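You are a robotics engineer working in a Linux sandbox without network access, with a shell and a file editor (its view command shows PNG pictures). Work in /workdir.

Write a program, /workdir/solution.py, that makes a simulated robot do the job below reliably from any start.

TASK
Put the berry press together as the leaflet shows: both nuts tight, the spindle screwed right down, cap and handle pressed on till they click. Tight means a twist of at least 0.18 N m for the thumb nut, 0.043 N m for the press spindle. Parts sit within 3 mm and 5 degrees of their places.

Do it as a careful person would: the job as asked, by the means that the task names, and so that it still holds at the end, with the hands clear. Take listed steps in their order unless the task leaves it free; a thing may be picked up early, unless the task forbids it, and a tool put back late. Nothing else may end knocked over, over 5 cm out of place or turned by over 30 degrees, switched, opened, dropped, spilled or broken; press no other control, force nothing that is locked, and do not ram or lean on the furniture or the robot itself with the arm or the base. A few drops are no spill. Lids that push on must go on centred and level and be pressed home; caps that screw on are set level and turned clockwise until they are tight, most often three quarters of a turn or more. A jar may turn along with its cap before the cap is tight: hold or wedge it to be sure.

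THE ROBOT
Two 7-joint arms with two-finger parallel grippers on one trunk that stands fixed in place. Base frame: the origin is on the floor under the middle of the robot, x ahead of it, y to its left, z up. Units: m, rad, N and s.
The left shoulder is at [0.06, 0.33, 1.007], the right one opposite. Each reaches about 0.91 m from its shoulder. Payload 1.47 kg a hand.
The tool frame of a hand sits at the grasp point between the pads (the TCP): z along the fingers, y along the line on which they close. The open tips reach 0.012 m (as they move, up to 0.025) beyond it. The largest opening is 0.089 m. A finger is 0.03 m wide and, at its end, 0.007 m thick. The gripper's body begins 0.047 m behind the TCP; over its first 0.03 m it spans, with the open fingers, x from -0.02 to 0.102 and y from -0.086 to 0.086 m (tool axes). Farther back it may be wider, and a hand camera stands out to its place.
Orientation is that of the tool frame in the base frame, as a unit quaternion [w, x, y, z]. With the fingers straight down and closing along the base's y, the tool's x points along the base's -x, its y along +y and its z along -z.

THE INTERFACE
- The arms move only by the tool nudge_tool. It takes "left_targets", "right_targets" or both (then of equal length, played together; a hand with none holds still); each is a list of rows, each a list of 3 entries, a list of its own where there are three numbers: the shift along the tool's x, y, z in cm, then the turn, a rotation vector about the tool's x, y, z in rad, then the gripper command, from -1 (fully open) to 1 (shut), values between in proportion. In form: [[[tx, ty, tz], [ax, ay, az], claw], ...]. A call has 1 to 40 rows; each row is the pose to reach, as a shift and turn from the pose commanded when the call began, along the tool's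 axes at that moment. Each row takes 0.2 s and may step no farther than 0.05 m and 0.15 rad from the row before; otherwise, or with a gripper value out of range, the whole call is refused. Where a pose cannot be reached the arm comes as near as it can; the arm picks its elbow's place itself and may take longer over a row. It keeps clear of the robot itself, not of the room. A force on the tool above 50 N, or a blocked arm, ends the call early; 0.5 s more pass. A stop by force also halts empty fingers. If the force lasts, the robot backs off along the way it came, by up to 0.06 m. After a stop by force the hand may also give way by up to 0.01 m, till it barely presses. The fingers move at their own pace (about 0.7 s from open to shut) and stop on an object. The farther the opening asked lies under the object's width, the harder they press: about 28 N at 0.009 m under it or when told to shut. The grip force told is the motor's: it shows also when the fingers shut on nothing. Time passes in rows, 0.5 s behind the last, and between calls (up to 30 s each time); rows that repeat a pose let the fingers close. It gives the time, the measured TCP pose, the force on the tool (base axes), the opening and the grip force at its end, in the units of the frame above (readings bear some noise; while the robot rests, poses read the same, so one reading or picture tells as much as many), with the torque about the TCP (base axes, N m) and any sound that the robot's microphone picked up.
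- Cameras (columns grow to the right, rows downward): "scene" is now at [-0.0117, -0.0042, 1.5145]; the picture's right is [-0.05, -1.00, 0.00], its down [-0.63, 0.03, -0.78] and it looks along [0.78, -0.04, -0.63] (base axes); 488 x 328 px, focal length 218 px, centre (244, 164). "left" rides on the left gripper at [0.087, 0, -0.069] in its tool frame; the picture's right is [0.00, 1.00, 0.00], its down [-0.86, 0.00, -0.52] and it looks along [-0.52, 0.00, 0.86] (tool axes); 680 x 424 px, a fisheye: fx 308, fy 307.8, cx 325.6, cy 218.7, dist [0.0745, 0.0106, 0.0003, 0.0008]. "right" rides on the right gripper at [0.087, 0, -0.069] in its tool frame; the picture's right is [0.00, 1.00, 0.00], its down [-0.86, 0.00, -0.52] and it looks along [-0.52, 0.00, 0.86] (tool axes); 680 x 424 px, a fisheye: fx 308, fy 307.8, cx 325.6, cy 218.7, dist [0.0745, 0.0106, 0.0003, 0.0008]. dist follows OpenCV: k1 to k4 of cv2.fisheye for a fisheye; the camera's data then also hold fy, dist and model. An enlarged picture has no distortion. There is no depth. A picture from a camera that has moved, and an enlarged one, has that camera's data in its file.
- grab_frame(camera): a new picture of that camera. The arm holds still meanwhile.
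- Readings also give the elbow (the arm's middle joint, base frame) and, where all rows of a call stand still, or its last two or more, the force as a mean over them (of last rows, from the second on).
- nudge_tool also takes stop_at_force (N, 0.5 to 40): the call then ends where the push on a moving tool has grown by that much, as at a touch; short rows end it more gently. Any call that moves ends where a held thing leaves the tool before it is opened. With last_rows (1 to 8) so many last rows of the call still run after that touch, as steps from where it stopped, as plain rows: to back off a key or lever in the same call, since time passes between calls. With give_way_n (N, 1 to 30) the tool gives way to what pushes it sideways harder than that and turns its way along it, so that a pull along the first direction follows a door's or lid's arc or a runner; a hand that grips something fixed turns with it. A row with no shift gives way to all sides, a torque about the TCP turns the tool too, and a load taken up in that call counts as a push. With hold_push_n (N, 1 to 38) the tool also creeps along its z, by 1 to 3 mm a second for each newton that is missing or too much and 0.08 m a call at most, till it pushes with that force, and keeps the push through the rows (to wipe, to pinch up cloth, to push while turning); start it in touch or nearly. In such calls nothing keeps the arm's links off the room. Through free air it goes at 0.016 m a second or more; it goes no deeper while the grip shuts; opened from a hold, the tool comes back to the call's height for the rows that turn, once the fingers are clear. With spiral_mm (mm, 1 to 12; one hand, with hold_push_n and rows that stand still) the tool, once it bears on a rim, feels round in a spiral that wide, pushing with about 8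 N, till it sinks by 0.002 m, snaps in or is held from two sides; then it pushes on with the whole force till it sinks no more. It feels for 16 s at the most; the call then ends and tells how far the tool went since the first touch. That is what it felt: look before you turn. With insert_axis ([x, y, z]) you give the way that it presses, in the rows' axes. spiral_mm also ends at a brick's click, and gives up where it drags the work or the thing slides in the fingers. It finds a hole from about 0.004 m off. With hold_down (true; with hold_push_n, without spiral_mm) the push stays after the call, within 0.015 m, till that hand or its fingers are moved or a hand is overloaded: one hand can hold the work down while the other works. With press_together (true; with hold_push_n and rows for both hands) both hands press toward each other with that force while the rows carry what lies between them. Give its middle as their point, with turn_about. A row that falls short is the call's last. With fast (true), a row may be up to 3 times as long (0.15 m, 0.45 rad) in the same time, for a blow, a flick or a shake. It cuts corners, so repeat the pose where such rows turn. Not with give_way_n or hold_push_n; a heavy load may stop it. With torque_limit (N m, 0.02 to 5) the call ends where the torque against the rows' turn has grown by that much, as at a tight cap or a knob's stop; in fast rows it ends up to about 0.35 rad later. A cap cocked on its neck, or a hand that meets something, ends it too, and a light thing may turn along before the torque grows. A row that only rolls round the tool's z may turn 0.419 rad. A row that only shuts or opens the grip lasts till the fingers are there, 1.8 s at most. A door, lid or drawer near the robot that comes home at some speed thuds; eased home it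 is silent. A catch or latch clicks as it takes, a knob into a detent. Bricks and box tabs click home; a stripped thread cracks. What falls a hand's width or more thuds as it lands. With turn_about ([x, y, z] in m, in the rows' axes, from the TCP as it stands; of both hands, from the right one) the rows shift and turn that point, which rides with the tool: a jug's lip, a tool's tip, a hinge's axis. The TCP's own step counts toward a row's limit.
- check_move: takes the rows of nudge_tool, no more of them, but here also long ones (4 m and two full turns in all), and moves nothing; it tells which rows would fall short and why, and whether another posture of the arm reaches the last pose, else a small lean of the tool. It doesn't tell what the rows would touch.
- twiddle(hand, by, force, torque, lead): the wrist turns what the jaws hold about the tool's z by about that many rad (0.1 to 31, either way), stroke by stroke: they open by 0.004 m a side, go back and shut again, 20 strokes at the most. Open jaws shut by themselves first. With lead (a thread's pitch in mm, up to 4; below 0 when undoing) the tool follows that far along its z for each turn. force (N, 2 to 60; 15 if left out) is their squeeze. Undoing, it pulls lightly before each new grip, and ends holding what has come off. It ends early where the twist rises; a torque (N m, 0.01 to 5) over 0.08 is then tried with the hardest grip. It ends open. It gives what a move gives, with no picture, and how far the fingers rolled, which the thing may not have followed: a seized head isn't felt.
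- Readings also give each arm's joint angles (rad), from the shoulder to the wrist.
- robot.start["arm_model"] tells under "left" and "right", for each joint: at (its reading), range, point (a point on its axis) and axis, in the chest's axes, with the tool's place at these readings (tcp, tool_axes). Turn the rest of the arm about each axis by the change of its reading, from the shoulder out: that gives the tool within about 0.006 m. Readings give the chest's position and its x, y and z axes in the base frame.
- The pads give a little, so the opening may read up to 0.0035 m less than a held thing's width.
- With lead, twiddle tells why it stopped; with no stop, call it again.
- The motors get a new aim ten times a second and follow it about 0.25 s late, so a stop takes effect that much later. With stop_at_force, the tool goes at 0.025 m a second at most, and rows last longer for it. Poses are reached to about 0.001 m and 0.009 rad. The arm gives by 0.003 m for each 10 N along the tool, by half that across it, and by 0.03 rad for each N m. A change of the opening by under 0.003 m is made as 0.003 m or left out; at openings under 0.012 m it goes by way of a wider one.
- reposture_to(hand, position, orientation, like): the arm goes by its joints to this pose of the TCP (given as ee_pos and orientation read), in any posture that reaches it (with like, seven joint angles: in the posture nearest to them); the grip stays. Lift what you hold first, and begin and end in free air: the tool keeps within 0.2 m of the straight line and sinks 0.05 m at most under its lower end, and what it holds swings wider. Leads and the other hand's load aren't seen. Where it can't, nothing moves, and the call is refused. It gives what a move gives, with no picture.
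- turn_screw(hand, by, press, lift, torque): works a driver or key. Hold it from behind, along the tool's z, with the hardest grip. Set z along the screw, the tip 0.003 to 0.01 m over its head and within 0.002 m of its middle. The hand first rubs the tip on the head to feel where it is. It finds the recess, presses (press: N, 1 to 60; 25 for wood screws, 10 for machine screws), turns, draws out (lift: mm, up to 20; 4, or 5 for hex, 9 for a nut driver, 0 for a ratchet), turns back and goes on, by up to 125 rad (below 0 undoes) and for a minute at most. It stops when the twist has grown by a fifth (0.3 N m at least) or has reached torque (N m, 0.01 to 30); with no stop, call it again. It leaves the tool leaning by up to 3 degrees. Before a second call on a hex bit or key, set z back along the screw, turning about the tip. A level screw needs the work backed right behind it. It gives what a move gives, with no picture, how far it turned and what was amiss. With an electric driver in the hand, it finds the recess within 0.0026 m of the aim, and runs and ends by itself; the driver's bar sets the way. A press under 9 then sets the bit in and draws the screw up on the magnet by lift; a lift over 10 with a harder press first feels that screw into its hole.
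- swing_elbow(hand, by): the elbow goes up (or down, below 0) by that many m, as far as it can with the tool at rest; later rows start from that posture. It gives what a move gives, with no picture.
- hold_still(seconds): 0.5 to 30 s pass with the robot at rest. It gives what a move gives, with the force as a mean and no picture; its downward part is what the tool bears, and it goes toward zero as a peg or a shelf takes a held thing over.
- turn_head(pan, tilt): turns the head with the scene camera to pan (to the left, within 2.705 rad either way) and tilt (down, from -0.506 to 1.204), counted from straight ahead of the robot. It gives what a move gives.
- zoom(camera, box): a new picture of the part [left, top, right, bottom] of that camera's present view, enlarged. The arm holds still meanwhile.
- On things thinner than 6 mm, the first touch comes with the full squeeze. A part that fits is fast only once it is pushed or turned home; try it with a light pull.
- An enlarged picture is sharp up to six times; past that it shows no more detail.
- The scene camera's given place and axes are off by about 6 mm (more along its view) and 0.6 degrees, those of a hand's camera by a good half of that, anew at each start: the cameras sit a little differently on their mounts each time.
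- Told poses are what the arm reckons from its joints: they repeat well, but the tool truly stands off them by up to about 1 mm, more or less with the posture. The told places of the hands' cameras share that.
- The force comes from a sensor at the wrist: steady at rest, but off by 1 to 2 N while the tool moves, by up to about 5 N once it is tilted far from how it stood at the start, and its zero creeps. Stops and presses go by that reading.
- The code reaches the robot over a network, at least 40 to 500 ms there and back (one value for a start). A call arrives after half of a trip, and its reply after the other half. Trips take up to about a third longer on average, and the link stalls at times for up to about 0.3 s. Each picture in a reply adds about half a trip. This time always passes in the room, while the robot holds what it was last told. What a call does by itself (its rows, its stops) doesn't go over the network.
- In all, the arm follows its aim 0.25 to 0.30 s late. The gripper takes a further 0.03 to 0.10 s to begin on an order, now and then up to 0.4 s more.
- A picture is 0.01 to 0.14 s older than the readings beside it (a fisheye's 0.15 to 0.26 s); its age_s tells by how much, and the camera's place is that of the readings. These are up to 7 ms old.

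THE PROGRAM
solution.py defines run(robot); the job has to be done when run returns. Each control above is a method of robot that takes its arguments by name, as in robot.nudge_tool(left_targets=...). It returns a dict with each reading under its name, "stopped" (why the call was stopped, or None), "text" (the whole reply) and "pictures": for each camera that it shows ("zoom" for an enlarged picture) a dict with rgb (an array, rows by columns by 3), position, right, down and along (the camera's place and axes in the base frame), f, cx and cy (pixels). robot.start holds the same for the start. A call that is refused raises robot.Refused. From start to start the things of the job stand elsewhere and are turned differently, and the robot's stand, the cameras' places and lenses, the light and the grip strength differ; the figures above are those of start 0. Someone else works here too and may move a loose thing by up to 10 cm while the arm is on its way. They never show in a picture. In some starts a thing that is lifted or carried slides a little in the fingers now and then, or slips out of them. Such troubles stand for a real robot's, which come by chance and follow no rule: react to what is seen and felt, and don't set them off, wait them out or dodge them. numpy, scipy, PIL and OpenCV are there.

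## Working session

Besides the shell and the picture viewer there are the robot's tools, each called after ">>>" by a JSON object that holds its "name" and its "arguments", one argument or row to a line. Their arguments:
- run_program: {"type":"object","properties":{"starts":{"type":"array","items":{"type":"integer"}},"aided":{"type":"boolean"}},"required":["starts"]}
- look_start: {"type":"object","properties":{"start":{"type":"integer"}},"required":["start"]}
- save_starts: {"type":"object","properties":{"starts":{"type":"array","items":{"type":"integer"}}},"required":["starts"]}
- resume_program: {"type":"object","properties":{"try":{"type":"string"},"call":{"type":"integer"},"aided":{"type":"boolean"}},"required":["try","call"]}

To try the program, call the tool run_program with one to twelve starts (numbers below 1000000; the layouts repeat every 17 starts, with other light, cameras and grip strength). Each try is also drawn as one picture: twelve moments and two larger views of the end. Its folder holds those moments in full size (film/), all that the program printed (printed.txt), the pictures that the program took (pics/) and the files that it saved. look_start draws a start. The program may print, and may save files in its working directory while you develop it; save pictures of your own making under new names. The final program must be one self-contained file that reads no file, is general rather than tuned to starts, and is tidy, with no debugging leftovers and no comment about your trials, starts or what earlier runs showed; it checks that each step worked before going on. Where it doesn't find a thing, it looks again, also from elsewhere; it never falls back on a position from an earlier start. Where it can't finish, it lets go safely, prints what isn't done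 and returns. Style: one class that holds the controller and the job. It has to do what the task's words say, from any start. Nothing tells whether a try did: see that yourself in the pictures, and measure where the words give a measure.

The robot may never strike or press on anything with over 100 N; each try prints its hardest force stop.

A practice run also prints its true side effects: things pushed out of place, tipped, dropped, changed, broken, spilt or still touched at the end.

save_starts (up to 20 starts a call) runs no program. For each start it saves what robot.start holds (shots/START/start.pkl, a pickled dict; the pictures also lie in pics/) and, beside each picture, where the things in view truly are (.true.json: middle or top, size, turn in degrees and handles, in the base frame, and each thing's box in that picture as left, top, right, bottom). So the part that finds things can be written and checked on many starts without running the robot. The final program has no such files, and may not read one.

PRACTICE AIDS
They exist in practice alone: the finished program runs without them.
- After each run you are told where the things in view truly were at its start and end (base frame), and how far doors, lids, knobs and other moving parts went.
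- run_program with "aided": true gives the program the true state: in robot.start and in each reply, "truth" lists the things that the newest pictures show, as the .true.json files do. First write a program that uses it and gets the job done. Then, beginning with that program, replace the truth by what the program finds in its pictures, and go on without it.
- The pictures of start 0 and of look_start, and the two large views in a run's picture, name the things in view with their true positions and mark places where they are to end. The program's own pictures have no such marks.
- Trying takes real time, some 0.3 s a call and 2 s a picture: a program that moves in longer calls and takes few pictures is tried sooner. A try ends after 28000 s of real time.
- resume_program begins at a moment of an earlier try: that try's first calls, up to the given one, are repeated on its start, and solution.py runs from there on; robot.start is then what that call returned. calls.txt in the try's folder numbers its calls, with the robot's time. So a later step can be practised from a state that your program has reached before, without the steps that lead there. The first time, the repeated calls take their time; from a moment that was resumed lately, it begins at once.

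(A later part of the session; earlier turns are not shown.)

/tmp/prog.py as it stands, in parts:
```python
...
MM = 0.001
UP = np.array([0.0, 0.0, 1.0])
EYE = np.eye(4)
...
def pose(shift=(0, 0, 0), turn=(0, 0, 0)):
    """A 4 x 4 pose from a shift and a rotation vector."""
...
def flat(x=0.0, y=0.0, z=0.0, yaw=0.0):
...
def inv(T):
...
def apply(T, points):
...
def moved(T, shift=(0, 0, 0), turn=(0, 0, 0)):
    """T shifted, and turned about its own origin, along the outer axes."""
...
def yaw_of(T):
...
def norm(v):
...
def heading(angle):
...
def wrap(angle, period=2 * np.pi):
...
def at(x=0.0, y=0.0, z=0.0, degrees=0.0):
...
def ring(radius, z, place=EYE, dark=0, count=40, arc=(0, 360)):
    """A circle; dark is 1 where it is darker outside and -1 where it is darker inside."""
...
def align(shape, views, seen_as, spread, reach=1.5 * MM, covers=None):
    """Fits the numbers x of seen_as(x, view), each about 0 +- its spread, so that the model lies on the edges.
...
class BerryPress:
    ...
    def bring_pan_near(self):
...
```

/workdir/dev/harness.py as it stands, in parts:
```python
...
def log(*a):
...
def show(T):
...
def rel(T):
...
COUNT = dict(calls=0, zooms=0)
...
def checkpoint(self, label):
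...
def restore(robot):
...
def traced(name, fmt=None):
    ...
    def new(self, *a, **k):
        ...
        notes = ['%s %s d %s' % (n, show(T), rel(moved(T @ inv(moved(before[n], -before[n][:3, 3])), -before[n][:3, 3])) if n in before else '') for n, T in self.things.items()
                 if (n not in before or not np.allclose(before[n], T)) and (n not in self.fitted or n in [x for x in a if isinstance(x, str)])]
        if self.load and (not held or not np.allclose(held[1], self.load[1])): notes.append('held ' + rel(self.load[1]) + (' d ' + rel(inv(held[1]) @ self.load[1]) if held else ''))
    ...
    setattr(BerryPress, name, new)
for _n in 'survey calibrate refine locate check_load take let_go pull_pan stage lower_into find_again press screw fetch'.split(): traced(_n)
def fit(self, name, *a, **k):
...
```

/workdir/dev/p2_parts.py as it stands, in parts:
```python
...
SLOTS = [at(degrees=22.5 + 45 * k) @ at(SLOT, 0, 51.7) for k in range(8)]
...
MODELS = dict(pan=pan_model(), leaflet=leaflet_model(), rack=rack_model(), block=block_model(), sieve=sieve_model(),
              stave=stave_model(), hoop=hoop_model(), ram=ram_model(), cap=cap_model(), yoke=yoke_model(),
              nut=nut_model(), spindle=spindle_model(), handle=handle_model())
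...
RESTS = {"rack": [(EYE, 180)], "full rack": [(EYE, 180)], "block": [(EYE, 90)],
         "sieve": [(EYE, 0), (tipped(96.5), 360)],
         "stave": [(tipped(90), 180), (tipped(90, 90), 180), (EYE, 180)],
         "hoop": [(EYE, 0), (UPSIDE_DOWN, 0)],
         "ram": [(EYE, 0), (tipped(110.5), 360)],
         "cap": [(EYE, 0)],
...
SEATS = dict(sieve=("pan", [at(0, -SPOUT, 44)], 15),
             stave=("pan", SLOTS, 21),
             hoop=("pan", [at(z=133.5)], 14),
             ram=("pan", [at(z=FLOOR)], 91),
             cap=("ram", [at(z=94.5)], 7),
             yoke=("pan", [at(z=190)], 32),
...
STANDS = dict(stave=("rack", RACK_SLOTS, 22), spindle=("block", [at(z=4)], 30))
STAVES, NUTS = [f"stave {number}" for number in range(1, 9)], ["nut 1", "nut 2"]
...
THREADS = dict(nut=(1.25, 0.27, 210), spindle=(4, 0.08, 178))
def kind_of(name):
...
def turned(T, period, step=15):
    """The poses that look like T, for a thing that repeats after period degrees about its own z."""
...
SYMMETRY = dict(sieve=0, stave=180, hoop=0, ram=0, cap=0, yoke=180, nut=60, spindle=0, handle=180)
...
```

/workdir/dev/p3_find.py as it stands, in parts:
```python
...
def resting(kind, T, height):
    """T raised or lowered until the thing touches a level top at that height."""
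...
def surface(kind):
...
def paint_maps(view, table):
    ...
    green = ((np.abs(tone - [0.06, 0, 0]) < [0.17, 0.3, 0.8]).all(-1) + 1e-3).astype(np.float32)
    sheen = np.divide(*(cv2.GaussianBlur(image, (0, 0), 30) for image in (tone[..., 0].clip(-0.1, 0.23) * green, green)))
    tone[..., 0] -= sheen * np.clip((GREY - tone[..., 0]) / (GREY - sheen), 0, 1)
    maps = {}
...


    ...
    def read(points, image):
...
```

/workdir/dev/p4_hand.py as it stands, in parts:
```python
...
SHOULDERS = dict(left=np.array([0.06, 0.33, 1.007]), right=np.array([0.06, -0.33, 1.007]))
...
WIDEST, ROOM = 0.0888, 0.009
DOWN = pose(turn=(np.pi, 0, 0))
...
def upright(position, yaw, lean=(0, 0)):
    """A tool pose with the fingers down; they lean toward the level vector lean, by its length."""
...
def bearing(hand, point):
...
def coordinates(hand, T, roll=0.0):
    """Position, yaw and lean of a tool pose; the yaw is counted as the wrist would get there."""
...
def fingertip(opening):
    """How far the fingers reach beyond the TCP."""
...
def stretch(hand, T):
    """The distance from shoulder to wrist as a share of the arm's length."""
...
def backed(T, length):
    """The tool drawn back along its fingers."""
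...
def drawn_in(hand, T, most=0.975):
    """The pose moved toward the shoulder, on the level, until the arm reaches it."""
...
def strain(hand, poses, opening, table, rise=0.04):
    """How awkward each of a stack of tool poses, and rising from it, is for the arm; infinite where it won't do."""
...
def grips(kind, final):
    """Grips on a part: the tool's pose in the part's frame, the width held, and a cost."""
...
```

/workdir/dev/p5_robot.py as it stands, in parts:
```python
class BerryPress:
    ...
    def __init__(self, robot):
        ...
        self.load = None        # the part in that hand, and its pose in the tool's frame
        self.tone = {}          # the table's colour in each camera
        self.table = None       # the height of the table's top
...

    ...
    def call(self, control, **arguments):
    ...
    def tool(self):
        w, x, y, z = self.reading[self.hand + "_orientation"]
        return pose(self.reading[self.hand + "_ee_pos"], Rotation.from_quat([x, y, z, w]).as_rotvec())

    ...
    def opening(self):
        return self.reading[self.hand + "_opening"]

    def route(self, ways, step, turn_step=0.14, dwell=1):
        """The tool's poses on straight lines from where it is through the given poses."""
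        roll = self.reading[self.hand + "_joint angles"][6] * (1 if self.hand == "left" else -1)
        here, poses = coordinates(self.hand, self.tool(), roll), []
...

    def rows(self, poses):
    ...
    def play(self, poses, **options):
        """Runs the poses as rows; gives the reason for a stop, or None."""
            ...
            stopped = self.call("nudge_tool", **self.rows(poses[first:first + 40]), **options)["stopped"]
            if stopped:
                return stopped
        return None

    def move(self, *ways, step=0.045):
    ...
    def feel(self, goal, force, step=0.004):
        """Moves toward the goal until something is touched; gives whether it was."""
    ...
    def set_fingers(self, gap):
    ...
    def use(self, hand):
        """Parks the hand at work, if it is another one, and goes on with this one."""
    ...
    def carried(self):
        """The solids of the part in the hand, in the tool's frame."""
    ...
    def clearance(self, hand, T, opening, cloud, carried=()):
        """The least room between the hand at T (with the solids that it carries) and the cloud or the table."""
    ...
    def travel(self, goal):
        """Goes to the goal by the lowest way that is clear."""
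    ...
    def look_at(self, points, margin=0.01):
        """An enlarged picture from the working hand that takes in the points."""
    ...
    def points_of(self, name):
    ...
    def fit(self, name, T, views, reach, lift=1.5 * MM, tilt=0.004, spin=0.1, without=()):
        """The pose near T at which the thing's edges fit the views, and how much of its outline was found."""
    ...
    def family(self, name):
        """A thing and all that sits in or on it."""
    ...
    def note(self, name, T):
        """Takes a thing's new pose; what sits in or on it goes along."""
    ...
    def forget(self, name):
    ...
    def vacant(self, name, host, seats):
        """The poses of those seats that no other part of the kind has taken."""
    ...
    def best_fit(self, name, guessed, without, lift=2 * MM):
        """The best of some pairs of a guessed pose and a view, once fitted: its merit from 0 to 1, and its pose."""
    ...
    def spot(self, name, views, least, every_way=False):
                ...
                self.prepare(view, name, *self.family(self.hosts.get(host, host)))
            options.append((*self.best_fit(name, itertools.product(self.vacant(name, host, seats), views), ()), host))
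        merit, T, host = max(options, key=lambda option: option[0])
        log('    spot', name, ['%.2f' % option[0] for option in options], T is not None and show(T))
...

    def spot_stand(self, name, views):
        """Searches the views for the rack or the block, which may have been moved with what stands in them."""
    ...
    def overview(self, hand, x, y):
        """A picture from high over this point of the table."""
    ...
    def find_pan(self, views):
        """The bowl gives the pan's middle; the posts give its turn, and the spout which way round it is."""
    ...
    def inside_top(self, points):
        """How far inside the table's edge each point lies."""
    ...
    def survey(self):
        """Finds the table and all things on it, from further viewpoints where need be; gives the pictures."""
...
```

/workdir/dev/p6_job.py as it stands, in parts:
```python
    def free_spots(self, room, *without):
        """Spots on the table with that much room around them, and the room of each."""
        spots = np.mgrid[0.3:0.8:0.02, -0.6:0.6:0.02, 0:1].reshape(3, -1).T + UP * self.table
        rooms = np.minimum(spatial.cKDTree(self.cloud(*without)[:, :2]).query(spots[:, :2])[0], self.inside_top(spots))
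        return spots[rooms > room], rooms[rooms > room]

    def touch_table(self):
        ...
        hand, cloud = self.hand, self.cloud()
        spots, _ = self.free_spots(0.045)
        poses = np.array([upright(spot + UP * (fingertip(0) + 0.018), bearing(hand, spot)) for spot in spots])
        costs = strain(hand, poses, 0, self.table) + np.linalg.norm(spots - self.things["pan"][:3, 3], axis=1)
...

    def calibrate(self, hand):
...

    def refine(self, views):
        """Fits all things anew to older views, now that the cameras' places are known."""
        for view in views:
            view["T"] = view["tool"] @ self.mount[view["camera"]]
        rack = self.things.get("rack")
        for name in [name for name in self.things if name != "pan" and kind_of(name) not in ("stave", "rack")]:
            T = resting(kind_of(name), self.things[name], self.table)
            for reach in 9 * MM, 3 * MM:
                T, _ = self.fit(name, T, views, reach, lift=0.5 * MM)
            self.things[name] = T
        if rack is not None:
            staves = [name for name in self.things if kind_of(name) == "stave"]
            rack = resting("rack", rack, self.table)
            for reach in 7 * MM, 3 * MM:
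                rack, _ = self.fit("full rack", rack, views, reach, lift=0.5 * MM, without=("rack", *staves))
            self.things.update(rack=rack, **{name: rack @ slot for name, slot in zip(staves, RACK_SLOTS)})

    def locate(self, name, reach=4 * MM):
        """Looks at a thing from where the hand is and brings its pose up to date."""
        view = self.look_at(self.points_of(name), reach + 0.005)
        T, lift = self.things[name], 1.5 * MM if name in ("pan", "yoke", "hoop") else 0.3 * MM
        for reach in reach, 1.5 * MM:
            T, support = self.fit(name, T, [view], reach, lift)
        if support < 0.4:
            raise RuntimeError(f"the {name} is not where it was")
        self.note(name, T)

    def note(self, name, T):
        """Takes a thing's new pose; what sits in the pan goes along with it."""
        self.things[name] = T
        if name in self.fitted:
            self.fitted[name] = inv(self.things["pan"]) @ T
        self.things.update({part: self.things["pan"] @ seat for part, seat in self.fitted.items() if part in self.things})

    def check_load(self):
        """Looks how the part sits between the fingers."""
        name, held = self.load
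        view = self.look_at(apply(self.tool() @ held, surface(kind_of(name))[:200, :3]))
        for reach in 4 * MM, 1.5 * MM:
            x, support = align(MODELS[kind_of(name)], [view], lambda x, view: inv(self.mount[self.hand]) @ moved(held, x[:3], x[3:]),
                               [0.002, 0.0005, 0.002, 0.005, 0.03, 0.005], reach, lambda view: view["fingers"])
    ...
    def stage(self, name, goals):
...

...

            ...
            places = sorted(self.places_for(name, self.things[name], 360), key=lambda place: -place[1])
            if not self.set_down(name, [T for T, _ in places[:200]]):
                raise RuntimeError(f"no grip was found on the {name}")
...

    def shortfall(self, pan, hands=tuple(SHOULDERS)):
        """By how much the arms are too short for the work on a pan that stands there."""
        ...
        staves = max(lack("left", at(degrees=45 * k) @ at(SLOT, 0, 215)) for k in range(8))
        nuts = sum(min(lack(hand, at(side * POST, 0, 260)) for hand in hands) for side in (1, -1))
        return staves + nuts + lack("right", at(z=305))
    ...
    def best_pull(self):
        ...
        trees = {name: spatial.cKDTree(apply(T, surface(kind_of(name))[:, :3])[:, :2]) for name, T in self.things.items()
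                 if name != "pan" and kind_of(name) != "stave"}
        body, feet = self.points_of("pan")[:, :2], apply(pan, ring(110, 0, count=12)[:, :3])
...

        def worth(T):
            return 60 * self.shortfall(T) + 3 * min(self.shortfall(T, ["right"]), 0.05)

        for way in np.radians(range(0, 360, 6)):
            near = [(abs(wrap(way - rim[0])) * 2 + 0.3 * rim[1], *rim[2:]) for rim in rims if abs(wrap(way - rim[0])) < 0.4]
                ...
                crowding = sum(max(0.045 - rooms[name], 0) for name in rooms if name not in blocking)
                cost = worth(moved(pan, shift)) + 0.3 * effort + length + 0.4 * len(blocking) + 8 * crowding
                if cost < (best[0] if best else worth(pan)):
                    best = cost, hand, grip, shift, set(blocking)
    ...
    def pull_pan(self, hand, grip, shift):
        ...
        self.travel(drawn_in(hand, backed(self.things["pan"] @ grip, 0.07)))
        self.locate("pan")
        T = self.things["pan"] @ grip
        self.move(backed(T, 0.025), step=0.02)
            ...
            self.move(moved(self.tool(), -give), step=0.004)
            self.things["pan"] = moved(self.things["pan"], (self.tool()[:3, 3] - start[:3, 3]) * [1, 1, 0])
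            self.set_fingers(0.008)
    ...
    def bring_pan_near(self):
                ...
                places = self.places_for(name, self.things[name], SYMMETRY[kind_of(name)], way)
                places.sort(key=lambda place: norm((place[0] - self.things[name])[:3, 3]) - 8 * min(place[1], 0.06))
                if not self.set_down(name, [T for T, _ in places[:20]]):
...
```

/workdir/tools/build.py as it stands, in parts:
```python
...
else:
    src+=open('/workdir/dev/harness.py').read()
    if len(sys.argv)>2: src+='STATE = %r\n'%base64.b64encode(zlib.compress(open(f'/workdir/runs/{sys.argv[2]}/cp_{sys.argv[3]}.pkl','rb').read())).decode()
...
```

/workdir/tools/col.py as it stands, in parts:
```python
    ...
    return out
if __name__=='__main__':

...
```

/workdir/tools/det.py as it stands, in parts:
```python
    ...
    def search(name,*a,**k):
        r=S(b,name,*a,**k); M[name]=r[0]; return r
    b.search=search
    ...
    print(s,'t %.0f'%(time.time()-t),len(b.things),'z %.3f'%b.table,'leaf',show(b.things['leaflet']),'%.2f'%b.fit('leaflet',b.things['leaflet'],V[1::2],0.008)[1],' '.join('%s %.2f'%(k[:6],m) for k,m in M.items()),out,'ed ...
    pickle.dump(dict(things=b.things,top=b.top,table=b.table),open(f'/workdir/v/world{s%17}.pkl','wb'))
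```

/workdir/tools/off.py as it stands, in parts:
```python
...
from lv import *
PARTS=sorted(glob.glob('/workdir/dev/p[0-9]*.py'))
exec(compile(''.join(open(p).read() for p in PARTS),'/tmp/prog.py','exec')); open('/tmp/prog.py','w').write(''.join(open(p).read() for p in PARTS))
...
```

```bash
cd /workdir; python3 - <<'EOF'
cal=open('/tmp/cal.txt').read(); pull=open('/tmp/pull.txt').read()
head='''
    def room_at(self, points, *without, avoid=()):
        """How far, seen from above, each point lies from all things and from the table's edge."""
        taken = spatial.cKDTree(np.vstack([self.cloud(*without), *avoid])[:, :2])
        return np.minimum(taken.query(points[..., :2], distance_upper_bound=0.1)[0], self.inside_top(points))

'''
cal=cal.replace('''        spots, _ = self.free_spots(0.045)
''','''        spots = np.mgrid[0.3:0.8:0.02, -0.6:0.6:0.02, 0:1].reshape(3, -1).T + UP * self.table
        spots = spots[self.room_at(spots) > 0.045]
''')
rest='''    def refine(self, views):
        """Fits all things anew to older views, now that the cameras' places are known."""
        for view in views:
            view["T"] = view["tool"] @ self.mount[view["camera"]]
        for name in [name for name in self.things if name != "pan" and name not in self.hosts]:
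            shape, T = "full rack" if name == "rack" else name, resting(kind_of(name), self.things[name], self.table)
            for reach in 8 * MM, 3 * MM:
                T, _ = self.fit(shape, T, views, reach, lift=0.5 * MM, without=self.family(name))
            self.note(name, T)

    # ------------------------------------------------------------ keeping track of things

    def locate(self, name, reach=4 * MM):
        """Looks closely at a thing and brings its pose up to date; gives False if it had to be searched for."""
        view = self.look_at(self.points_of(name), reach + 0.008)
        lift = 1.5 * MM if name in ("pan", "yoke", "hoop") else 0.3 * MM
        tilt = 0.04 if name == "spindle" else 0.004
        best = 0.0, None
        for shift in [0 * UP] + [heading(angle) * 1.7 * reach for angle in np.arange(6) * np.pi / 3]:
            T = self.fit(name, moved(self.things[name], shift), [view], reach, lift, tilt)[0]
            T, support = self.fit(name, T, [view], 1.5 * MM, lift, tilt)
            best = max(best, (support - 10 * norm(shift), T), key=lambda fit: fit[0])
            if best[0] > 0.68:
                break
        log('    locate', name, '%.2f' % best[0])
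        if best[0] > 0.42:
            self.note(name, best[1])
            return True
        self.lost[name] = self.things[name][:3, 3]
        self.look_for(name)
        return False

    def look_for(self, name):
        """Searches for a lost thing, near where it was and then all over the table."""
        x, y, _ = self.lost[name]
        hand = self.hand if self.load else "left" if y > 0 else "right"
        spots = [(hand, x - 0.08, y), (hand, x, y + 0.08), (hand, x - 0.14, y - 0.08)]
        if not self.load:
            spots += [(hand, x, side * y) for hand, side in (("left", 1), ("right", -1))
                      for x, y in ((0.56, 0.42), (0.56, 0.12), (0.42, 0.27), (0.68, 0.2))]
        for number, spot in enumerate(spots):
            views = [self.overview(*spot)]
            if number < 3:
                views.append(self.look_at(ring(130, 0, flat(x, y, self.table))[:, :3]))
            if self.find_one(name, views):
                del self.lost[name]
                return
        raise RuntimeError(f"the {name} was not found")

    def find_one(self, name, views):
        if name == "pan":
            return self.find_pan(views)
        if name in ("rack", "block"):
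            return self.spot_stand(name, views)
        self.forget(name)
        if kind_of(name) in STANDS:
            self.spot_stand(STANDS[kind_of(name)][0], views)
        self.spot(name, views, 0.28, every_way=True)
        return name in self.things

    def check_load(self):
        """Looks how the part sits between the fingers, and allows for it where it has slid or swung."""
        name, held = self.load
        shape, camera, pivot = MODELS[kind_of(name)], inv(self.mount[self.hand]), at(z=17)
        view = self.look_at(apply(self.tool() @ held, surface(kind_of(name))[:200, :3]), 0.018)

        def fitted(start, spread, penalty):
            def slid(x):
                return pivot @ pose(x[:3], x[3:]) @ inv(pivot) @ start

            for reach in max(1.5 * MM, 1.5 * spread[0], 0.03 * spread[2]), 1.5 * MM:
                x, support = align(shape, [view], lambda x, view: camera @ slid(x),
                                   [spread[0], 0.4 * MM, spread[1], 0.008, spread[2], 0.008], reach, lambda view: view["fingers"])
                start = slid(x)
            log('    load', penalty, rel(inv(pivot) @ start @ inv(held) @ pivot), '%.2f' % support)
            return support - penalty, start

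        fits = [(fitted(held, (0.3 * MM, 0.3 * MM, 0.005), 0)[0], held), fitted(held, (0.3 * MM, 0.3 * MM, 0.1), 0.05),
                fitted(held, (3 * MM, 3 * MM, 0.1), 0.12)]
        if max(fit[0] for fit in fits) < 0.55:
            fits += [fitted(pivot @ pose((0, 0, slide), (0, swung, 0)) @ inv(pivot) @ held, (3 * MM, 3 * MM, 0.1), 0.16)
                     for slide in (0, 7 * MM) for swung in (-0.4, -0.2, 0, 0.2, 0.4) if slide or swung]
        self.load = name, max(fits, key=lambda fit: fit[0])[1]

    # ------------------------------------------------------------ taking and setting down

    def reaches(self, hand, ways):
        """Asks the robot whether the hand gets through these poses."""
        self.use(hand)
        try:
            reply = self.call("check_move", **self.rows(self.route(ways, 0.3, 0.7, dwell=0)[:40]))
        except self.robot.Refused:
            return False
        return "short" not in reply["text"]

    def fits_in(self, hand, T, opening, cloud):
        """Whether the open hand has room at T and on its way there."""
        return all(self.clearance(hand, backed(T, back), opening, cloud) > 2.5 * MM for back in (0, 0.03, 0.06))

    def plans(self, name, goals, final, rise):
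        """Ways to take a part to one of the goals in one grip, the easiest first."""
        kind, cloud = kind_of(name), self.cloud(name)
        starts, options, found = turned(self.things[name], SYMMETRY[kind]), [], []
        for hand, (grip, width, cost) in itertools.product(SHOULDERS, grips(kind, final)):
            taking = strain(hand, starts @ grip, width + ROOM, self.table)
            if taking.min() < np.inf:
                setting = strain(hand, goals @ grip, width + ROOM, self.table, rise) + np.linspace(0, 0.3, len(goals)) * (not final)
                cost += 0.1 * (hand != self.hand)
                options.append((cost + taking.min() + setting.min(), cost, hand, grip, width, taking, setting))

        def easiest(poses, costs):
            for index in np.argsort(costs)[:min(np.isfinite(costs).sum(), 14)]:
                if self.fits_in(hand, poses[index] @ grip, width + ROOM, cloud):
                    return poses[index], costs[index]
            return None, np.inf

        for least, cost, hand, grip, width, taking, setting in sorted(options, key=lambda option: option[0])[:400]:
            found.sort(key=lambda plan: plan[0])
            while found and found[0][0] <= least:
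                yield found.pop(0)[1:]
            if least < np.inf:
                start, taken = easiest(starts, taking)
                goal, set_down = easiest(goals, setting) if start is not None else (None, np.inf)
                if goal is not None:
                    found.append((cost + taken + set_down, hand, start, grip, width, goal))
        yield from (plan[1:] for plan in sorted(found, key=lambda plan: plan[0]))

    def take(self, name, goals, final, depth=0.0):
        """Grips a part in a way that suits one of the goals; gives that goal, or None if no grip does."""
        for hand, start, grip, width, goal in itertools.islice(self.plans(name, goals, final, depth + 0.02), 12):
            over = [drawn_in(hand, moved(T @ grip, UP * 0.1)) for T in (start, goal)]
            if self.reaches(hand, [over[0], start @ grip, *over, moved(goal @ grip, UP * (depth + 0.005)), goal @ grip]):
                self.things[name] = start
                self.grip(name, grip, width)
                return goal
        return None

    def grip(self, name, grip, width):
        self.gap[self.hand], planned = width + ROOM, self.things[name] @ grip
        self.travel(drawn_in(self.hand, backed(planned, 0.06), 0.985))
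        if not self.locate(name):
            raise RuntimeError(f"the {name} has been moved")
        found = self.things[name] @ grip
        T = moved(planned, (found - planned)[:3, 3], (0, 0, yaw_of(found @ inv(planned))))
        self.move(backed(T, 0.03), step=0.02)
        self.feel(T, 5, step=0.005)
        if norm(self.tool()[:3, 3] - T[:3, 3]) > 2.5 * MM:
            raise RuntimeError(f"the fingers did not get to the {name}")
        self.set_fingers(0)
        if not max(width - 4.5 * MM, 1.5 * MM) < self.opening() < width + 3 * MM:
            self.set_fingers(width + ROOM)
            raise RuntimeError(f"the fingers did not close on the {name}")
        self.load, self.span = (name, moved(inv(grip), (inv(self.tool()) @ T)[:3, 3] * [1, 0, 1])), self.opening()
        self.forget(name)

    def lift(self, height):
        if self.feel(drawn_in(self.hand, moved(self.tool(), UP * height), 0.995), 18, step=0.005):
            raise RuntimeError(f"the {self.load[0]} is stuck")

    def let_go(self, host=None):
        name, held = self.load
        self.things[name], self.load = self.tool() @ held, None
        if host:
            self.hosts[name] = host
        self.set_fingers(self.span + ROOM + 2 * MM)
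        self.move(drawn_in(self.hand, backed(self.tool(), 0.05), 0.99), step=0.02)

    def lower_into(self, host, seat, depth):
        """Lowers the part in the hand to its seat, a pose in the host's frame, feeling round for it if it catches."""
        def tool_for(rise):
            return moved(self.things[host] @ seat @ inv(self.load[1]), UP * rise)

        def seated(force):
            touched = self.feel(tool_for(-0.008 - 0.0005 * force), force, step=0.002)
            log('OFF', self.load[0], touched, rel(inv(self.things[host] @ seat) @ self.tool() @ self.load[1]))
            return (self.tool() - tool_for(0))[2, 3] < 3.5 * MM

        for attempt in range(4):
            self.travel(drawn_in(self.hand, tool_for(depth + 0.018), 0.99))
            self.check_load()
            if not self.locate(host):
                continue
            self.move(tool_for(depth + 0.012), tool_for(depth + 0.005), step=0.01)
            if norm((self.tool() - tool_for(0))[:2, 3]) > 3 * MM:
                break
            if seated(4) or seated(8):
                return
            if attempt:
                self.play([self.tool()] * 3, hold_push_n=7, spiral_mm=2 + attempt, insert_axis=(-self.tool()[2, :3]).tolist())
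                if seated(5):
                    return
            self.lift((tool_for(depth + 0.015) - self.tool())[2, 3])
        raise RuntimeError(f"the {self.load[0]} did not go into its place")

    def deliver(self, goal, host, depth):
        """Sets the part in the hand down at the goal, on the table or in a host."""
        if host:
            self.lower_into(host, inv(self.things[host]) @ goal, depth)
        else:
            self.travel(moved(goal @ inv(self.load[1]), UP * 0.03))
            self.check_load()
            self.move(moved(goal @ inv(self.load[1]), UP * 0.01), step=0.01)
            self.feel(moved(goal @ inv(self.load[1]), -UP * 0.012), 3, step=0.002)
        name = self.load[0]
        self.let_go(host)
        self.things[name] = moved(goal, (self.things[name] - goal)[:3, 3] * [1, 1, 0])

    def places_for(self, name, rest, period, avoid=()):
        """Poses in which the part can lie on the table that way with room around it, and that room."""
        rest = resting(kind_of(name), moved(rest, -rest[:3, 3]), self.table)
        turns = [flat(yaw=yaw) @ rest for yaw in np.radians(range(0, period or 1, 30))]
        spots = np.mgrid[0.3:0.8:0.025, -0.55:0.55:0.025, 0:1].reshape(3, -1).T
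        points = np.array([apply(T, surface(kind_of(name))[:50, :3]) for T in turns])
        rooms = self.room_at(points[:, None] + spots[:, None], name, avoid=avoid).min(-1)
        return [(moved(turns[turn], spots[spot]), min(rooms[turn, spot], 0.06)) for turn, spot in np.argwhere(rooms > 0.02)]

    def carry(self, name, places, host=None, depth=0.0):
        """Carries a part to one of the places, in whatever grip; gives whether there was one."""
        goals = [goal for T in places for goal in (turned(T, SYMMETRY[kind_of(name)] or 30) if T[2, 2] > 0.99 else [T])]
        goal = self.take(name, np.array(goals), False, depth) if goals else None
        if goal is not None:
            self.lift(0.04)
            self.deliver(goal, host, depth)
        return goal is not None

    def stage(self, name, goals):
        """Moves a part to where a hand can take it in a grip that suits the goals, or at least nearer to that."""
        kind = kind_of(name)
        finishers = [(hand, grip, width) for hand in SHOULDERS for grip, width, _ in grips(kind, True)
                     if strain(hand, goals @ grip, width + ROOM, self.table).min() < np.inf]

        def handiest(places):
            poses = np.array([turned(T, SYMMETRY[kind] or 30) for T, _ in places]).reshape(-1, 4, 4)
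            costs = np.min([strain(hand, poses @ grip, width + ROOM, self.table) for hand, grip, width in finishers], axis=0)
            costs = costs.reshape(len(places), -1).min(1) - [10 * room for _, room in places]
            return [places[index][0] for index in np.argsort(costs)[:min(np.isfinite(costs).sum(), 150)]]

        host, seats, depth = STANDS.get(kind, (None, [], 0))
        places = [(T, 0) for T in self.vacant(name, host, seats)] if host else self.places_for(name, *RESTS[kind][0])
        places = [(T, room) for T, room in places if norm((T - self.things[name])[:3, 3]) > 0.02]
        if finishers and places and self.carry(name, handiest(places), host, depth * MM):
            return
        for rest, period in RESTS[kind] if host else RESTS[kind][::-1]:
            if rest[2, 2] > -0.9:
                places = sorted(self.places_for(name, rest, period), key=lambda place: norm(place[0][:2, 3] - [0.5, 0]) - 20 * place[1])
                if self.carry(name, [T for T, _ in places[:300]]):
                    return
        raise RuntimeError(f"no grip was found on the {name}")

    def put_away(self):
        """Sets the part in the hand down again, in its stand or on a free part of the table."""
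        (name, held), cloud = self.load, self.cloud()
        host, seats, depth = STANDS.get(kind_of(name), (None, [], 0))
        options = [(0.0, T, host, depth * MM) for T in self.vacant(name, host, seats)]
        for number, (rest, period) in enumerate(RESTS[kind_of(name)]):
            options += [(1 + number - 10 * room + norm((T - self.tool())[:2, 3]), T, None, 0)
                        for T, room in self.places_for(name, rest, period)]
        options = sorted(options, key=lambda option: option[0])
        for _, T, host, depth in options:
            goals = turned(T, SYMMETRY[kind_of(name)] or 30)
            costs = strain(self.hand, goals @ inv(held), self.span + ROOM, self.table)
            if costs.min() < np.inf and self.fits_in(self.hand, goals[costs.argmin()] @ inv(held), self.span + ROOM, cloud):
                return self.deliver(goals[costs.argmin()], host, depth)
        raise RuntimeError(f"there is no room to set the {name} down")

'''
pull=pull.replace("def shortfall(self, pan, hands=tuple(SHOULDERS)):","def shortfall(self, pan):").replace("for hand in hands)","for hand in SHOULDERS)")
pull=pull.replace('''        def worth(T):
            return 60 * self.shortfall(T) + 3 * min(self.shortfall(T, ["right"]), 0.05)

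''','').replace("cost = worth(moved(pan, shift)) + 0.3","cost = 60 * self.shortfall(moved(pan, shift)) + 0.3").replace("else worth(pan)):","else 60 * self.shortfall(pan)):")
pull=pull.replace('''if name != "pan" and kind_of(name) != "stave"}''','''if name != "pan" and name not in self.hosts}''')
pull=pull.replace('''        self.locate("pan")
''','''        if not self.locate("pan"):
            raise RuntimeError("the pan has been moved")
''').replace("8 * min(place[1], 0.06))","8 * place[1])").replace("self.set_down(name, [T","self.carry(name, [T")
pull=pull.replace('''self.things["pan"] = moved(self.things["pan"], (self.tool()[:3, 3] - start[:3, 3]) * [1, 1, 0])''','''self.note("pan", moved(self.things["pan"], (self.tool() - start)[:3, 3] * [1, 1, 0]))''')
open('dev/p6_job.py','w').write(head+cal+rest+pull)
s=open('dev/p5_robot.py').read()
s=s.replace('''        self.tone = {} ''','''        self.span = 0.0         # the opening at which it was gripped
        self.tone = {} ''')
s=s.replace('''            options.append((*self.best_fit(name, itertools.product(self.vacant(name, host, seats), views), ()), host))
''','''            merit, T = self.best_fit(name, itertools.product(self.vacant(name, host, seats), views), ())
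            options.append((1.4 * merit, T, host))
''')
s=s.replace('''            if stopped:
                return stopped
        return None
''','''            if self.load and ("left the tool" in (stopped or "") or self.opening() < self.span / 2):
                name, self.load = self.load[0], None
                self.lost[name] = self.tool()[:3, 3]
                raise RuntimeError(f"the {name} slipped out of the fingers")
            if stopped:
                return stopped
        return None
''')
open('dev/p5_robot.py','w').write(s)
s=open('dev/p3_find.py').read()
s=s.replace('''    sheen = np.divide(*(cv2.GaussianBlur(image, (0, 0), 30) for image in (tone[..., 0].clip(-0.1, 0.23) * green, green)))
''','''    sheen = np.divide(*(cv2.GaussianBlur(image, (0, 0), 0.08 * view["f"]) for image in (tone[..., 0].clip(-0.1, 0.23) * green, green)))
''')
open('dev/p3_find.py','w').write(s)
EOF
cat > dev/p7_steps.py <<'EOF'

    # ------------------------------------------------------------ the steps of the leaflet

    def insert(self, name):
        """Fetches a part and lowers it to a free seat, and keeps hold of it; gives that seat's pose."""
        host, seats, depth = SEATS[kind_of(name)]
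        for _ in range(4):
            goals = np.vstack([turned(T, SYMMETRY[kind_of(name)]) for T in self.vacant(name, host, seats)])
            goal = self.take(name, goals, True, depth * MM)
            if goal is not None:
                seat = inv(self.things[host]) @ goal
                self.lift(0.04)
                self.lower_into(host, seat, depth * MM)
                return self.things[host] @ seat
            self.stage(name, goals)
        raise RuntimeError(f"no grip on the {name} suits its place")

    def confirm(self, name, seat):
        """Looks whether a part that has been let go sits in its seat."""
        self.things[name] = seat
        view = self.look_at(self.points_of(name), 0.012)
        T, support = self.fit(name, seat, [view], 3 * MM, lift=2 * MM, tilt=0.02)
        log('CONFIRM', name, rel(inv(seat) @ T), '%.2f' % support)
        if support < 0.25:
            self.lost[name] = self.forget(name)[:3, 3]
            raise RuntimeError(f"the {name} is not in its place")

    def put_in(self, name):
        seat = self.insert(name)
        self.let_go(SEATS[kind_of(name)][0])
        self.confirm(name, seat)

    def touch_top(self, name):
        """Sets the shut fingertips on the middle of a part's top; gives the height of that in the pan."""
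        top = self.things[name][:3, 3] + UP * (surface(kind_of(name))[:, 2].max() + fingertip(0))
        hand = min(SHOULDERS, key=lambda hand: max(stretch(hand, upright(top, 0)), 0.98) + 0.001 * (hand != self.hand))
        self.use(hand)
        self.gap[hand], T = 0, upright(top, bearing(hand, top))
        self.travel(moved(T, UP * 0.02))
        self.move(moved(T, UP * 0.009), step=0.01)
        if not self.feel(moved(T, -UP * 0.012), 3, step=0.002):
            self.lost[name] = self.forget(name)[:3, 3]
            raise RuntimeError(f"the {name} is not in its place")
        return self.tool()[2, 3] - fingertip(0) - self.things["pan"][2, 3]

    def press_on(self, name):
        """Puts a part on and presses it straight down, ever harder, until it clicks."""
        if self.hosts.get(name) != SEATS[name][0]:
            self.sounds = []
            self.put_in(name)
        log('TOP', name, '%.1f' % (1000 * self.touch_top(name)))
        rest, pushed = self.force(), np.zeros(3)
        for _ in range(16):
            force = self.force() - rest
            if force[2] > 41 or "snap" in self.sounds and force[2] > 12:
                break
            step = np.clip(force * 0.5 * MM, -2 * MM, 2 * MM) * [1, 1, 0] - UP * 2.5 * MM
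            pushed += step
            self.move(moved(self.tool(), step))
        self.move(moved(self.tool(), -pushed), moved(self.tool(), UP * 0.02 - pushed), step=0.005)
        log('TOP', name, '%.1f' % (1000 * self.touch_top(name)), [sound for sound in self.sounds if sound])
        self.move(moved(self.tool(), UP * 0.02), step=0.01)
        if "snap" not in self.sounds:
            raise RuntimeError(f"the {name} did not click")

    def screw_on(self, name):
        """Sets a screw on its thread and turns it until it is tight and right down."""
        (host, _, _), (lead, torque, height) = SEATS[kind_of(name)], THREADS[kind_of(name)]
        if self.hosts.get(name) != host:
            seat = self.insert(name)
        elif self.take(name, np.array([seat := self.things[name]]), True) is None:
            raise RuntimeError(f"the {name} is out of reach")
        self.things[name], self.hosts[name], self.load = seat, host, None
        for _ in range(6):
            stopped = self.call("twiddle", hand=self.hand, by=25, lead=lead, force=15, torque=torque)["stopped"]
            if stopped:
                break
        self.gap[self.hand] = self.opening()
        self.move(drawn_in(self.hand, backed(self.tool(), 0.05), 0.99), step=0.02)
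        self.things[name][2, 3] = self.things["pan"][2, 3] + height * MM
        view = self.look_at(self.points_of(name), 0.012)
        T, support = self.fit(name, self.things[name], [view], 4 * MM, lift=4 * MM, spin=0.5)
        log('CONFIRM', name, rel(inv(self.things[name]) @ T), '%.2f' % support)
        rise = self.touch_top(name) - surface(kind_of(name))[:, 2].max() - height * MM
        log('RISE', name, '%.1f' % (rise * 1000), stopped)
        self.things[name][2, 3] += rise
        self.move(moved(self.tool(), UP * 0.02), step=0.01)
        if rise > 3 * MM or "twist" not in (stopped or ""):
            raise RuntimeError(f"the {name} is not screwed down tight")

    def get_ready(self):
        views = self.survey()
        self.calibrate("right")
        self.calibrate("left")
        self.refine(views)
        self.lost = {name: self.things["pan"][:3, 3] for name in [*NUTS, *SEATS, "block"]
                     if name not in self.things and name not in ("stave", "nut")}

    def steps(self):
        yield "look over the table", self.get_ready
        yield "bring the pan within reach", self.bring_pan_near
        yield "put the sieve in", functools.partial(self.put_in, "sieve")
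        for number, name in enumerate(sorted(STAVES, key=lambda name: stretch("left", self.things.get(name, EYE) @ DOWN))):
            yield f"put stave {number + 1} in", functools.partial(self.put_in, name)
        for step, name in ((self.put_in, "hoop"), (self.put_in, "ram"), (self.press_on, "cap"), (self.put_in, "yoke"),
                           (self.screw_on, "nut 1"), (self.screw_on, "nut 2"), (self.screw_on, "spindle"), (self.press_on, "handle")):
            yield f"{step.__name__.replace('_', f' the {name} ')}", functools.partial(step, name)

    # ------------------------------------------------------------ seeing it through

    def recover(self):
        """After a mishap: gets the hand clear and empty, and finds what is lost."""
        if self.load:
            self.feel(drawn_in(self.hand, moved(self.tool(), UP * 0.03), 0.99), 18)
            self.put_away()
        elif self.tool()[2, 3] < 1.05:
            self.set_fingers(max(self.gap[self.hand], self.opening() + 4 * MM))
            self.feel(drawn_in(self.hand, backed(self.tool(), 0.04), 0.99), 12)

    def persist(self, step):
        """Does a step, and tries again after a mishap; gives whether it got done."""
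        for attempt in range(6):
            try:
                if attempt:
                    self.recover()
                for name in list(self.lost):
                    self.look_for(name)
                step()
                return True
            except (RuntimeError, self.robot.Refused) as trouble:
                print(f"Trouble: {trouble}"[:160])
        return False

    def run(self):
        steps = self.steps()
        for words, step in steps:
            if not self.persist(step):
                print("Not done:", ", ".join([words] + [words for words, _ in steps]))
                self.persist(self.recover)
                break
        else:
            print("The berry press is together.")
        self.persist(self.park)
EOF
cat > dev/e11.py <<'EOF'
def run(robot):
    b = restore(robot); b.verbose = False
    done = getattr(b, 'done', 0)
    try:
        for k, (words, step) in enumerate(b.steps()):
            if k < done: continue
            log('=====', words)
            ok = b.persist(step)
            if not ok:
                print('GAVE UP at', words); break
            b.done = k + 1; checkpoint(b, words)
        else: print('ALL DONE')
        b.lost = {}; b.persist(b.park)
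    except Exception:
        print(traceback.format_exc()[-600:]); log(traceback.format_exc())
    print('t %.0f calls %d cpu %.0f' % (b.reading['t'], COUNT['calls'], time.process_time()))
EOF
python3 - <<'EOF'
s=open('/workdir/dev/harness.py').read()
s=s.replace("and (n not in self.fitted or n in [x for x in a if isinstance(x, str)])]","and (n not in self.hosts or n in [x for x in a if isinstance(x, str)] or n not in before)]")
s=s.replace("'survey calibrate refine locate check_load take let_go pull_pan stage lower_into find_again press screw fetch'","'survey calibrate refine locate check_load take let_go pull_pan stage lower_into look_for put_away recover'")
s+='''_print = print
def print(*a):
    _print(*a); log('PRINT', *a)
'''
open('/workdir/dev/harness.py','w').write(s)
s=open('/workdir/tools/off.py').read()
s=s.replace("PARTS=sorted","log=lambda *a:None\nPARTS=sorted")
open('/workdir/tools/off.py','w').write(s)
EOF
python3 tools/build.py e11
```

```text
1709 lines
```

```bash
cd /workdir; python3 - <<'EOF'
s=open('dev/p7_steps.py').read()
s=s.replace('''    def put_in(self, name):
        seat = self.insert(name)
        self.let_go(SEATS[kind_of(name)][0])
        self.confirm(name, seat)
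''','''    def in_place(self, name):
        return self.hosts.get(name) == SEATS[kind_of(name)][0]

    def put_in(self, name):
        if not self.in_place(name):
            seat = self.insert(name)
            self.let_go(SEATS[kind_of(name)][0])
            self.confirm(name, seat)

    def put_stave_in(self):
        """Puts in the nearest of the staves that are left."""
        self.put_in(min(STAVES, key=lambda name: (self.in_place(name), norm(self.things[name][:3, 3] - SHOULDERS["left"]))))
''')
s=s.replace('''        if self.hosts.get(name) != SEATS[name][0]:
''','''        if not self.in_place(name):
''').replace("if self.hosts.get(name) != host:","if not self.in_place(name):")
s=s.replace('''        for number, name in enumerate(sorted(STAVES, key=lambda name: stretch("left", self.things.get(name, EYE) @ DOWN))):
            yield f"put stave {number + 1} in", functools.partial(self.put_in, name)
''','''        for name in STAVES:
            yield f"put {name} in", self.put_stave_in
''')
open('dev/p7_steps.py','w').write(s)
EOF
cat > tools/dry.py <<'EOF'
from off import *
import traceback
class Dry(BerryPress):
    def __init__(s,n):
        super().__init__(Fake(n)); s.__dict__.update(pickle.load(open(f'/workdir/v/world{n}.pkl','rb'))); s.hand='left'; s.notes=[]; s.worst=1
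        for k,T in list(s.things.items()):
            if k not in s.hosts: s.note(k,resting(kind_of(k),T,s.table) if k!='pan' else flat(*T[:2,3],s.table,yaw_of(T)))
        for h in SHOULDERS: s.hand=h; s.setp(upright(SHOULDERS[h]*[1,1.4,1]+[0.36,0,0.09],0.0))
    def setp(s,T):
        x,y,z,w=Rotation.from_matrix(T[:3,:3]).as_quat(); s.reading[s.hand+'_ee_pos']=T[:3,3].copy(); s.reading[s.hand+'_orientation']=[w,x,y,z]
        q=list(s.reading[s.hand+'_joint angles']); q[6]=0; s.reading[s.hand+'_joint angles']=q
    def play(s,poses,**o):
        s.setp(poses[-1]); s.reading[s.hand+'_opening']=s.gap[s.hand] or getattr(s,'w',0)
    def travel(s,goal):
        mv=s.move
        def move(*ways,**k):
            cl=s.cloud(); op=s.opening() if s.load else max(s.opening(),s.gap[s.hand]); R=s.route(ways,0.02,0.2,0)
            c=[s.clearance(s.hand,T,op,cl,s.carried()) for T in R]
            if min(c)<min(0.002,c[0]-0.001): s.notes.append('TIGHT%.0f@%d/%d'%(min(c)*1000,np.argmin(c),len(c)))
            mv(*ways,**k)
        s.move=move; super().travel(goal); del s.move
    def grip(s,name,grip,width):
        s.w=width; T=s.things[name]@grip; super().grip(name,grip,width); s.notes.append('%s%s%.0f'%(name.replace('stave ','s').replace(' ','')+':',s.hand[0],np.degrees(np.arccos(min(1,-T[2,2])))))
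    def locate(s,name,reach=0): return True
    def check_load(s): pass
    def confirm(s,name,seat): s.things[name]=seat
    def reaches(s,hand,ways): s.use(hand); return True
    def lower_into(s,host,seat,depth):
        T=s.things[host]@seat@inv(s.load[1]); s.travel(drawn_in(s.hand,moved(T,UP*(depth+0.018)),0.99)); s.move(T)
    def press_on(s,n): s.put_in(n)
    def screw_on(s,n):
        s.put_in(n); s.things[n][2,3]=s.things['pan'][2,3]+THREADS[kind_of(n)][2]*MM
    def pull_pan(s,hand,grip,shift): s.notes.append('pull %s %s'%(hand[0],(shift[:2]*1000).round())); s.note('pan',moved(s.things['pan'],shift))
    def get_ready(s): pass
if __name__=='__main__':
  for n in map(int,sys.argv[1:]):
    b=Dry(n); t=time.time()
    try:
        for words,step in b.steps(): step()
    except Exception as e:
        b.notes.append('FAIL '+words+' '+(repr(e) if isinstance(e,RuntimeError) else traceback.format_exc()))
    print(n,'t%.0f'%(time.time()-t),'short %.0f'%(1000*b.shortfall(b.things['pan'])),' '.join(x for x in b.notes if not (x[0]=='s' and x[1].isdigit() and x.endswith('l0'))),flush=True)
EOF
cd tools; sed -i 's/dict(things=b.things,top=b.top,table=b.table)/dict(things=b.things,top=b.top,table=b.table,hosts=b.hosts)/; s/M\[name\]=r\[0\]/M[name]=r[0]/' det.py
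(python3 det.py ../runs/011_* > /tmp/a.txt &  python3 det.py ../runs/018_* > /tmp/b.txt; wait); cat /tmp/a.txt /tmp/b.txt | sed 's/leaf.*spindl//' | cut -c1-330
```

```text
22 t 16 21 z 0.741  0.49 [] edge 0.39
24 t 14 21 z 0.740  0.56 [] edge 0.32
25 t 14 21 z 0.746  0.52 [] edge 0.33
26 t 14 21 z 0.735  0.46 [] edge 0.35
28 t 13 21 z 0.738  0.57 [] edge 0.39
31 t 16 21 z 0.740  0.56 [] edge 0.44
33 t 13 21 z 0.734  0.56 [] edge 0.34
34 t 15 21 z 0.738  0.59 [] edge 0.39
18 t 16 21 z 0.730  0.54 [] edge 0.34
19 t 17 21 z 0.744  0.48 [] edge 0.34
20 t 13 21 z 0.739  0.47 [] edge 0.34
21 t 16 21 z 0.742  0.50 [] edge 0.38
23 t 14 21 z 0.744  0.47 [] edge 0.34
27 t 13 21 z 0.736  0.50 [] edge 0.33
29 t 13 21 z 0.736  0.09 [] edge 0.33
30 t 13 21 z 0.736  0.62 [] edge 0.39
32 t 12 21 z 0.741  0.58 [] edge 0.35
```

```bash
cd /workdir/tools; export OMP_NUM_THREADS=1 OPENBLAS_NUM_THREADS=1; (timeout 550 python3 dry.py 0 1 2 3 4 5 6 7 8 > /tmp/a.txt 2>&1 &  timeout 550 python3 dry.py 9 10 11 12 13 14 15 16 > /tmp/b.txt 2>&1; wait); cat /tmp/a.txt /tmp/b.txt
```

```text
0 t133 short 0 sieve:r0 pull r [-124.  -40.] sieve:r0 hoop:l10 ram:l0 cap:l0 yoke:r10 yoke:r0 nut1:r10 nut1:r0 nut2:r0 nut2:l0 spindle:r15 spindle:r42 spindle:r0 handle:r0
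1 t123 short 0 pull l [-49.  10.] sieve:r10 sieve:r0 hoop:l10 ram:l0 cap:r0 yoke:r0 nut1:r0 nut2:r0 spindle:r8 spindle:r22 spindle:r0 handle:r0
2 t102 short 0 pull l [-98.  21.] sieve:r0 hoop:l10 ram:l0 cap:r0 yoke:r0 nut1:r0 nut2:r0 nut2:l0 spindle:r62 spindle:r0 handle:r0
3 t128 short 0 pull r [-38. -12.] sieve:l0 hoop:l10 ram:l0 cap:l0 yoke:r0 nut1:r0 nut2:r0 nut2:l0 spindle:l2 spindle:r62 spindle:r0 handle:r0
4 t45 short 0 spindle:r2 pull l [-47. -65.] sieve:r10 sieve:r0 FAIL put stave 8 in RuntimeError('no grip on the stave 5 suits its place')
9 t41 short 0 pull r [-40.  45.] pull l [-4. -9.] sieve:r10 sieve:r0 FAIL put stave 8 in RuntimeError('no grip on the stave 8 suits its place')
10 t43 short 0 hoop:l10 pull l [-74. -67.] pull r [-9. 29.] sieve:r0 FAIL put stave 8 in RuntimeError('no grip on the stave 1 suits its place')
11 t127 short 0 pull r [-57. -19.] sieve:r20 sieve:r0 hoop:l10 ram:l0 cap:r0 yoke:r0 nut1:r0 nut2:r30 nut2:l0 spindle:r22 spindle:r0 handle:r0
12 t111 short 0 pull l [-119.   53.] sieve:r0 s2:l10 s1:l10 hoop:l10 ram:l0 cap:r0 yoke:r0 nut1:r0 nut2:r0 nut2:l0 spindle:r0 handle:r0
13 t140 short 0 pull r [-152.  -49.] sieve:r0 hoop:l10 ram:l0 cap:r0 yoke:r0 nut1:r0 nut2:r0 spindle:r2 spindle:l62 TIGHT1@2/40 spindle:r0 handle:r0
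14 t48 short 13 pull l [-40.  45.] pull l [ -4. -40.] sieve:r0 s3:l50 s2:l50 s4:l10 s1:l10 FAIL put stave 8 in RuntimeError('no grip on the stave 1 suits its place')
```

```bash
cd /workdir/tools; export OMP_NUM_THREADS=1 OPENBLAS_NUM_THREADS=1; cat > /tmp/t.py <<'EOF'
import sys; sys.path.insert(0,'/workdir/tools')
from dry import *
for n in 4,9,10,14,6:
    b=Dry(n); b.bring_pan_near(); pan=b.things['pan']; print(n,show(pan)); cloud=b.cloud()
    grip,width,_=grips('stave',True)[0]
    for k,slot in enumerate(SLOTS):
        out=[]
        for hand in SHOULDERS:
            for T in turned(pan@slot,180)@grip:
                c=strain(hand,T[None],width+ROOM,b.table,0.041)[0]; cl=min(b.clearance(hand,backed(T,x),width+ROOM,cloud) for x in (0,.03,.06))
                out.append('%s roll %5.2f st %.3f cl %4.1f %s'%(hand[0],wrap(coordinates(hand,T)[3]-bearing(hand,T[:3,3])),stretch(hand,moved(T,UP*0.04)),cl*1000,'OK' if c<9 and cl>0.0025 else '--'))
        if sum('OK' in o for o in out[:2])<1: print('  ',k,' | '.join(out))
st=pickle.load(open('/workdir/shots/0/start.pkl','rb'))
for h in SHOULDERS: print(h,[j['range'] for j in st['arm_model'][h]['joints']] if 'joints' in st['arm_model'][h] else st['arm_model'][h].keys())
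EOF
python3 /tmp/t.py
```

```text
4 [533.1 -12.7 742.2 yaw -2.1 tilt 0.0]
   1 l roll -3.04 st 0.817 cl 36.1 -- | l roll  0.10 st 0.817 cl -12.7 -- | r roll  2.07 st 0.876 cl 36.1 OK | r roll -1.07 st 0.876 cl -12.7 --
9 [541.1 83.3 734.8 yaw 176.8 tilt 0.0]
   5 l roll  3.07 st 0.764 cl 36.1 -- | l roll -0.08 st 0.764 cl -12.7 -- | r roll  1.95 st 0.973 cl 36.1 OK | r roll -1.19 st 0.973 cl -12.7 --
10 [543.6 65.7 736.3 yaw -3.1 tilt 0.0]
   1 l roll  3.10 st 0.777 cl 36.1 -- | l roll -0.05 st 0.777 cl -12.7 -- | r roll  1.97 st 0.959 cl 36.1 OK | r roll -1.17 st 0.959 cl -12.7 --
14 [569.0 55.7 740.5 yaw 6.3 tilt 0.0]
   1 l roll -3.02 st 0.806 cl 36.1 -- | l roll  0.12 st 0.806 cl -12.7 -- | r roll  2.16 st 0.974 cl 36.1 OK | r roll -0.98 st 0.974 cl -12.7 --
6 [539.3 -39.1 743.9 yaw 1.8 tilt 0.0]
   1 l roll -2.93 st 0.840 cl 36.1 -- | l roll  0.21 st 0.840 cl -12.7 -- | r roll  2.18 st 0.859 cl 36.1 OK | r roll -0.96 st 0.859 cl -12.7 --
left dict_keys(['at', 'range', 'point', 'axis', 'slides', 'tcp', 'tool_axes'])
right dict_keys(['at', 'range', 'point', 'axis', 'slides', 'tcp', 'tool_axes'])
```

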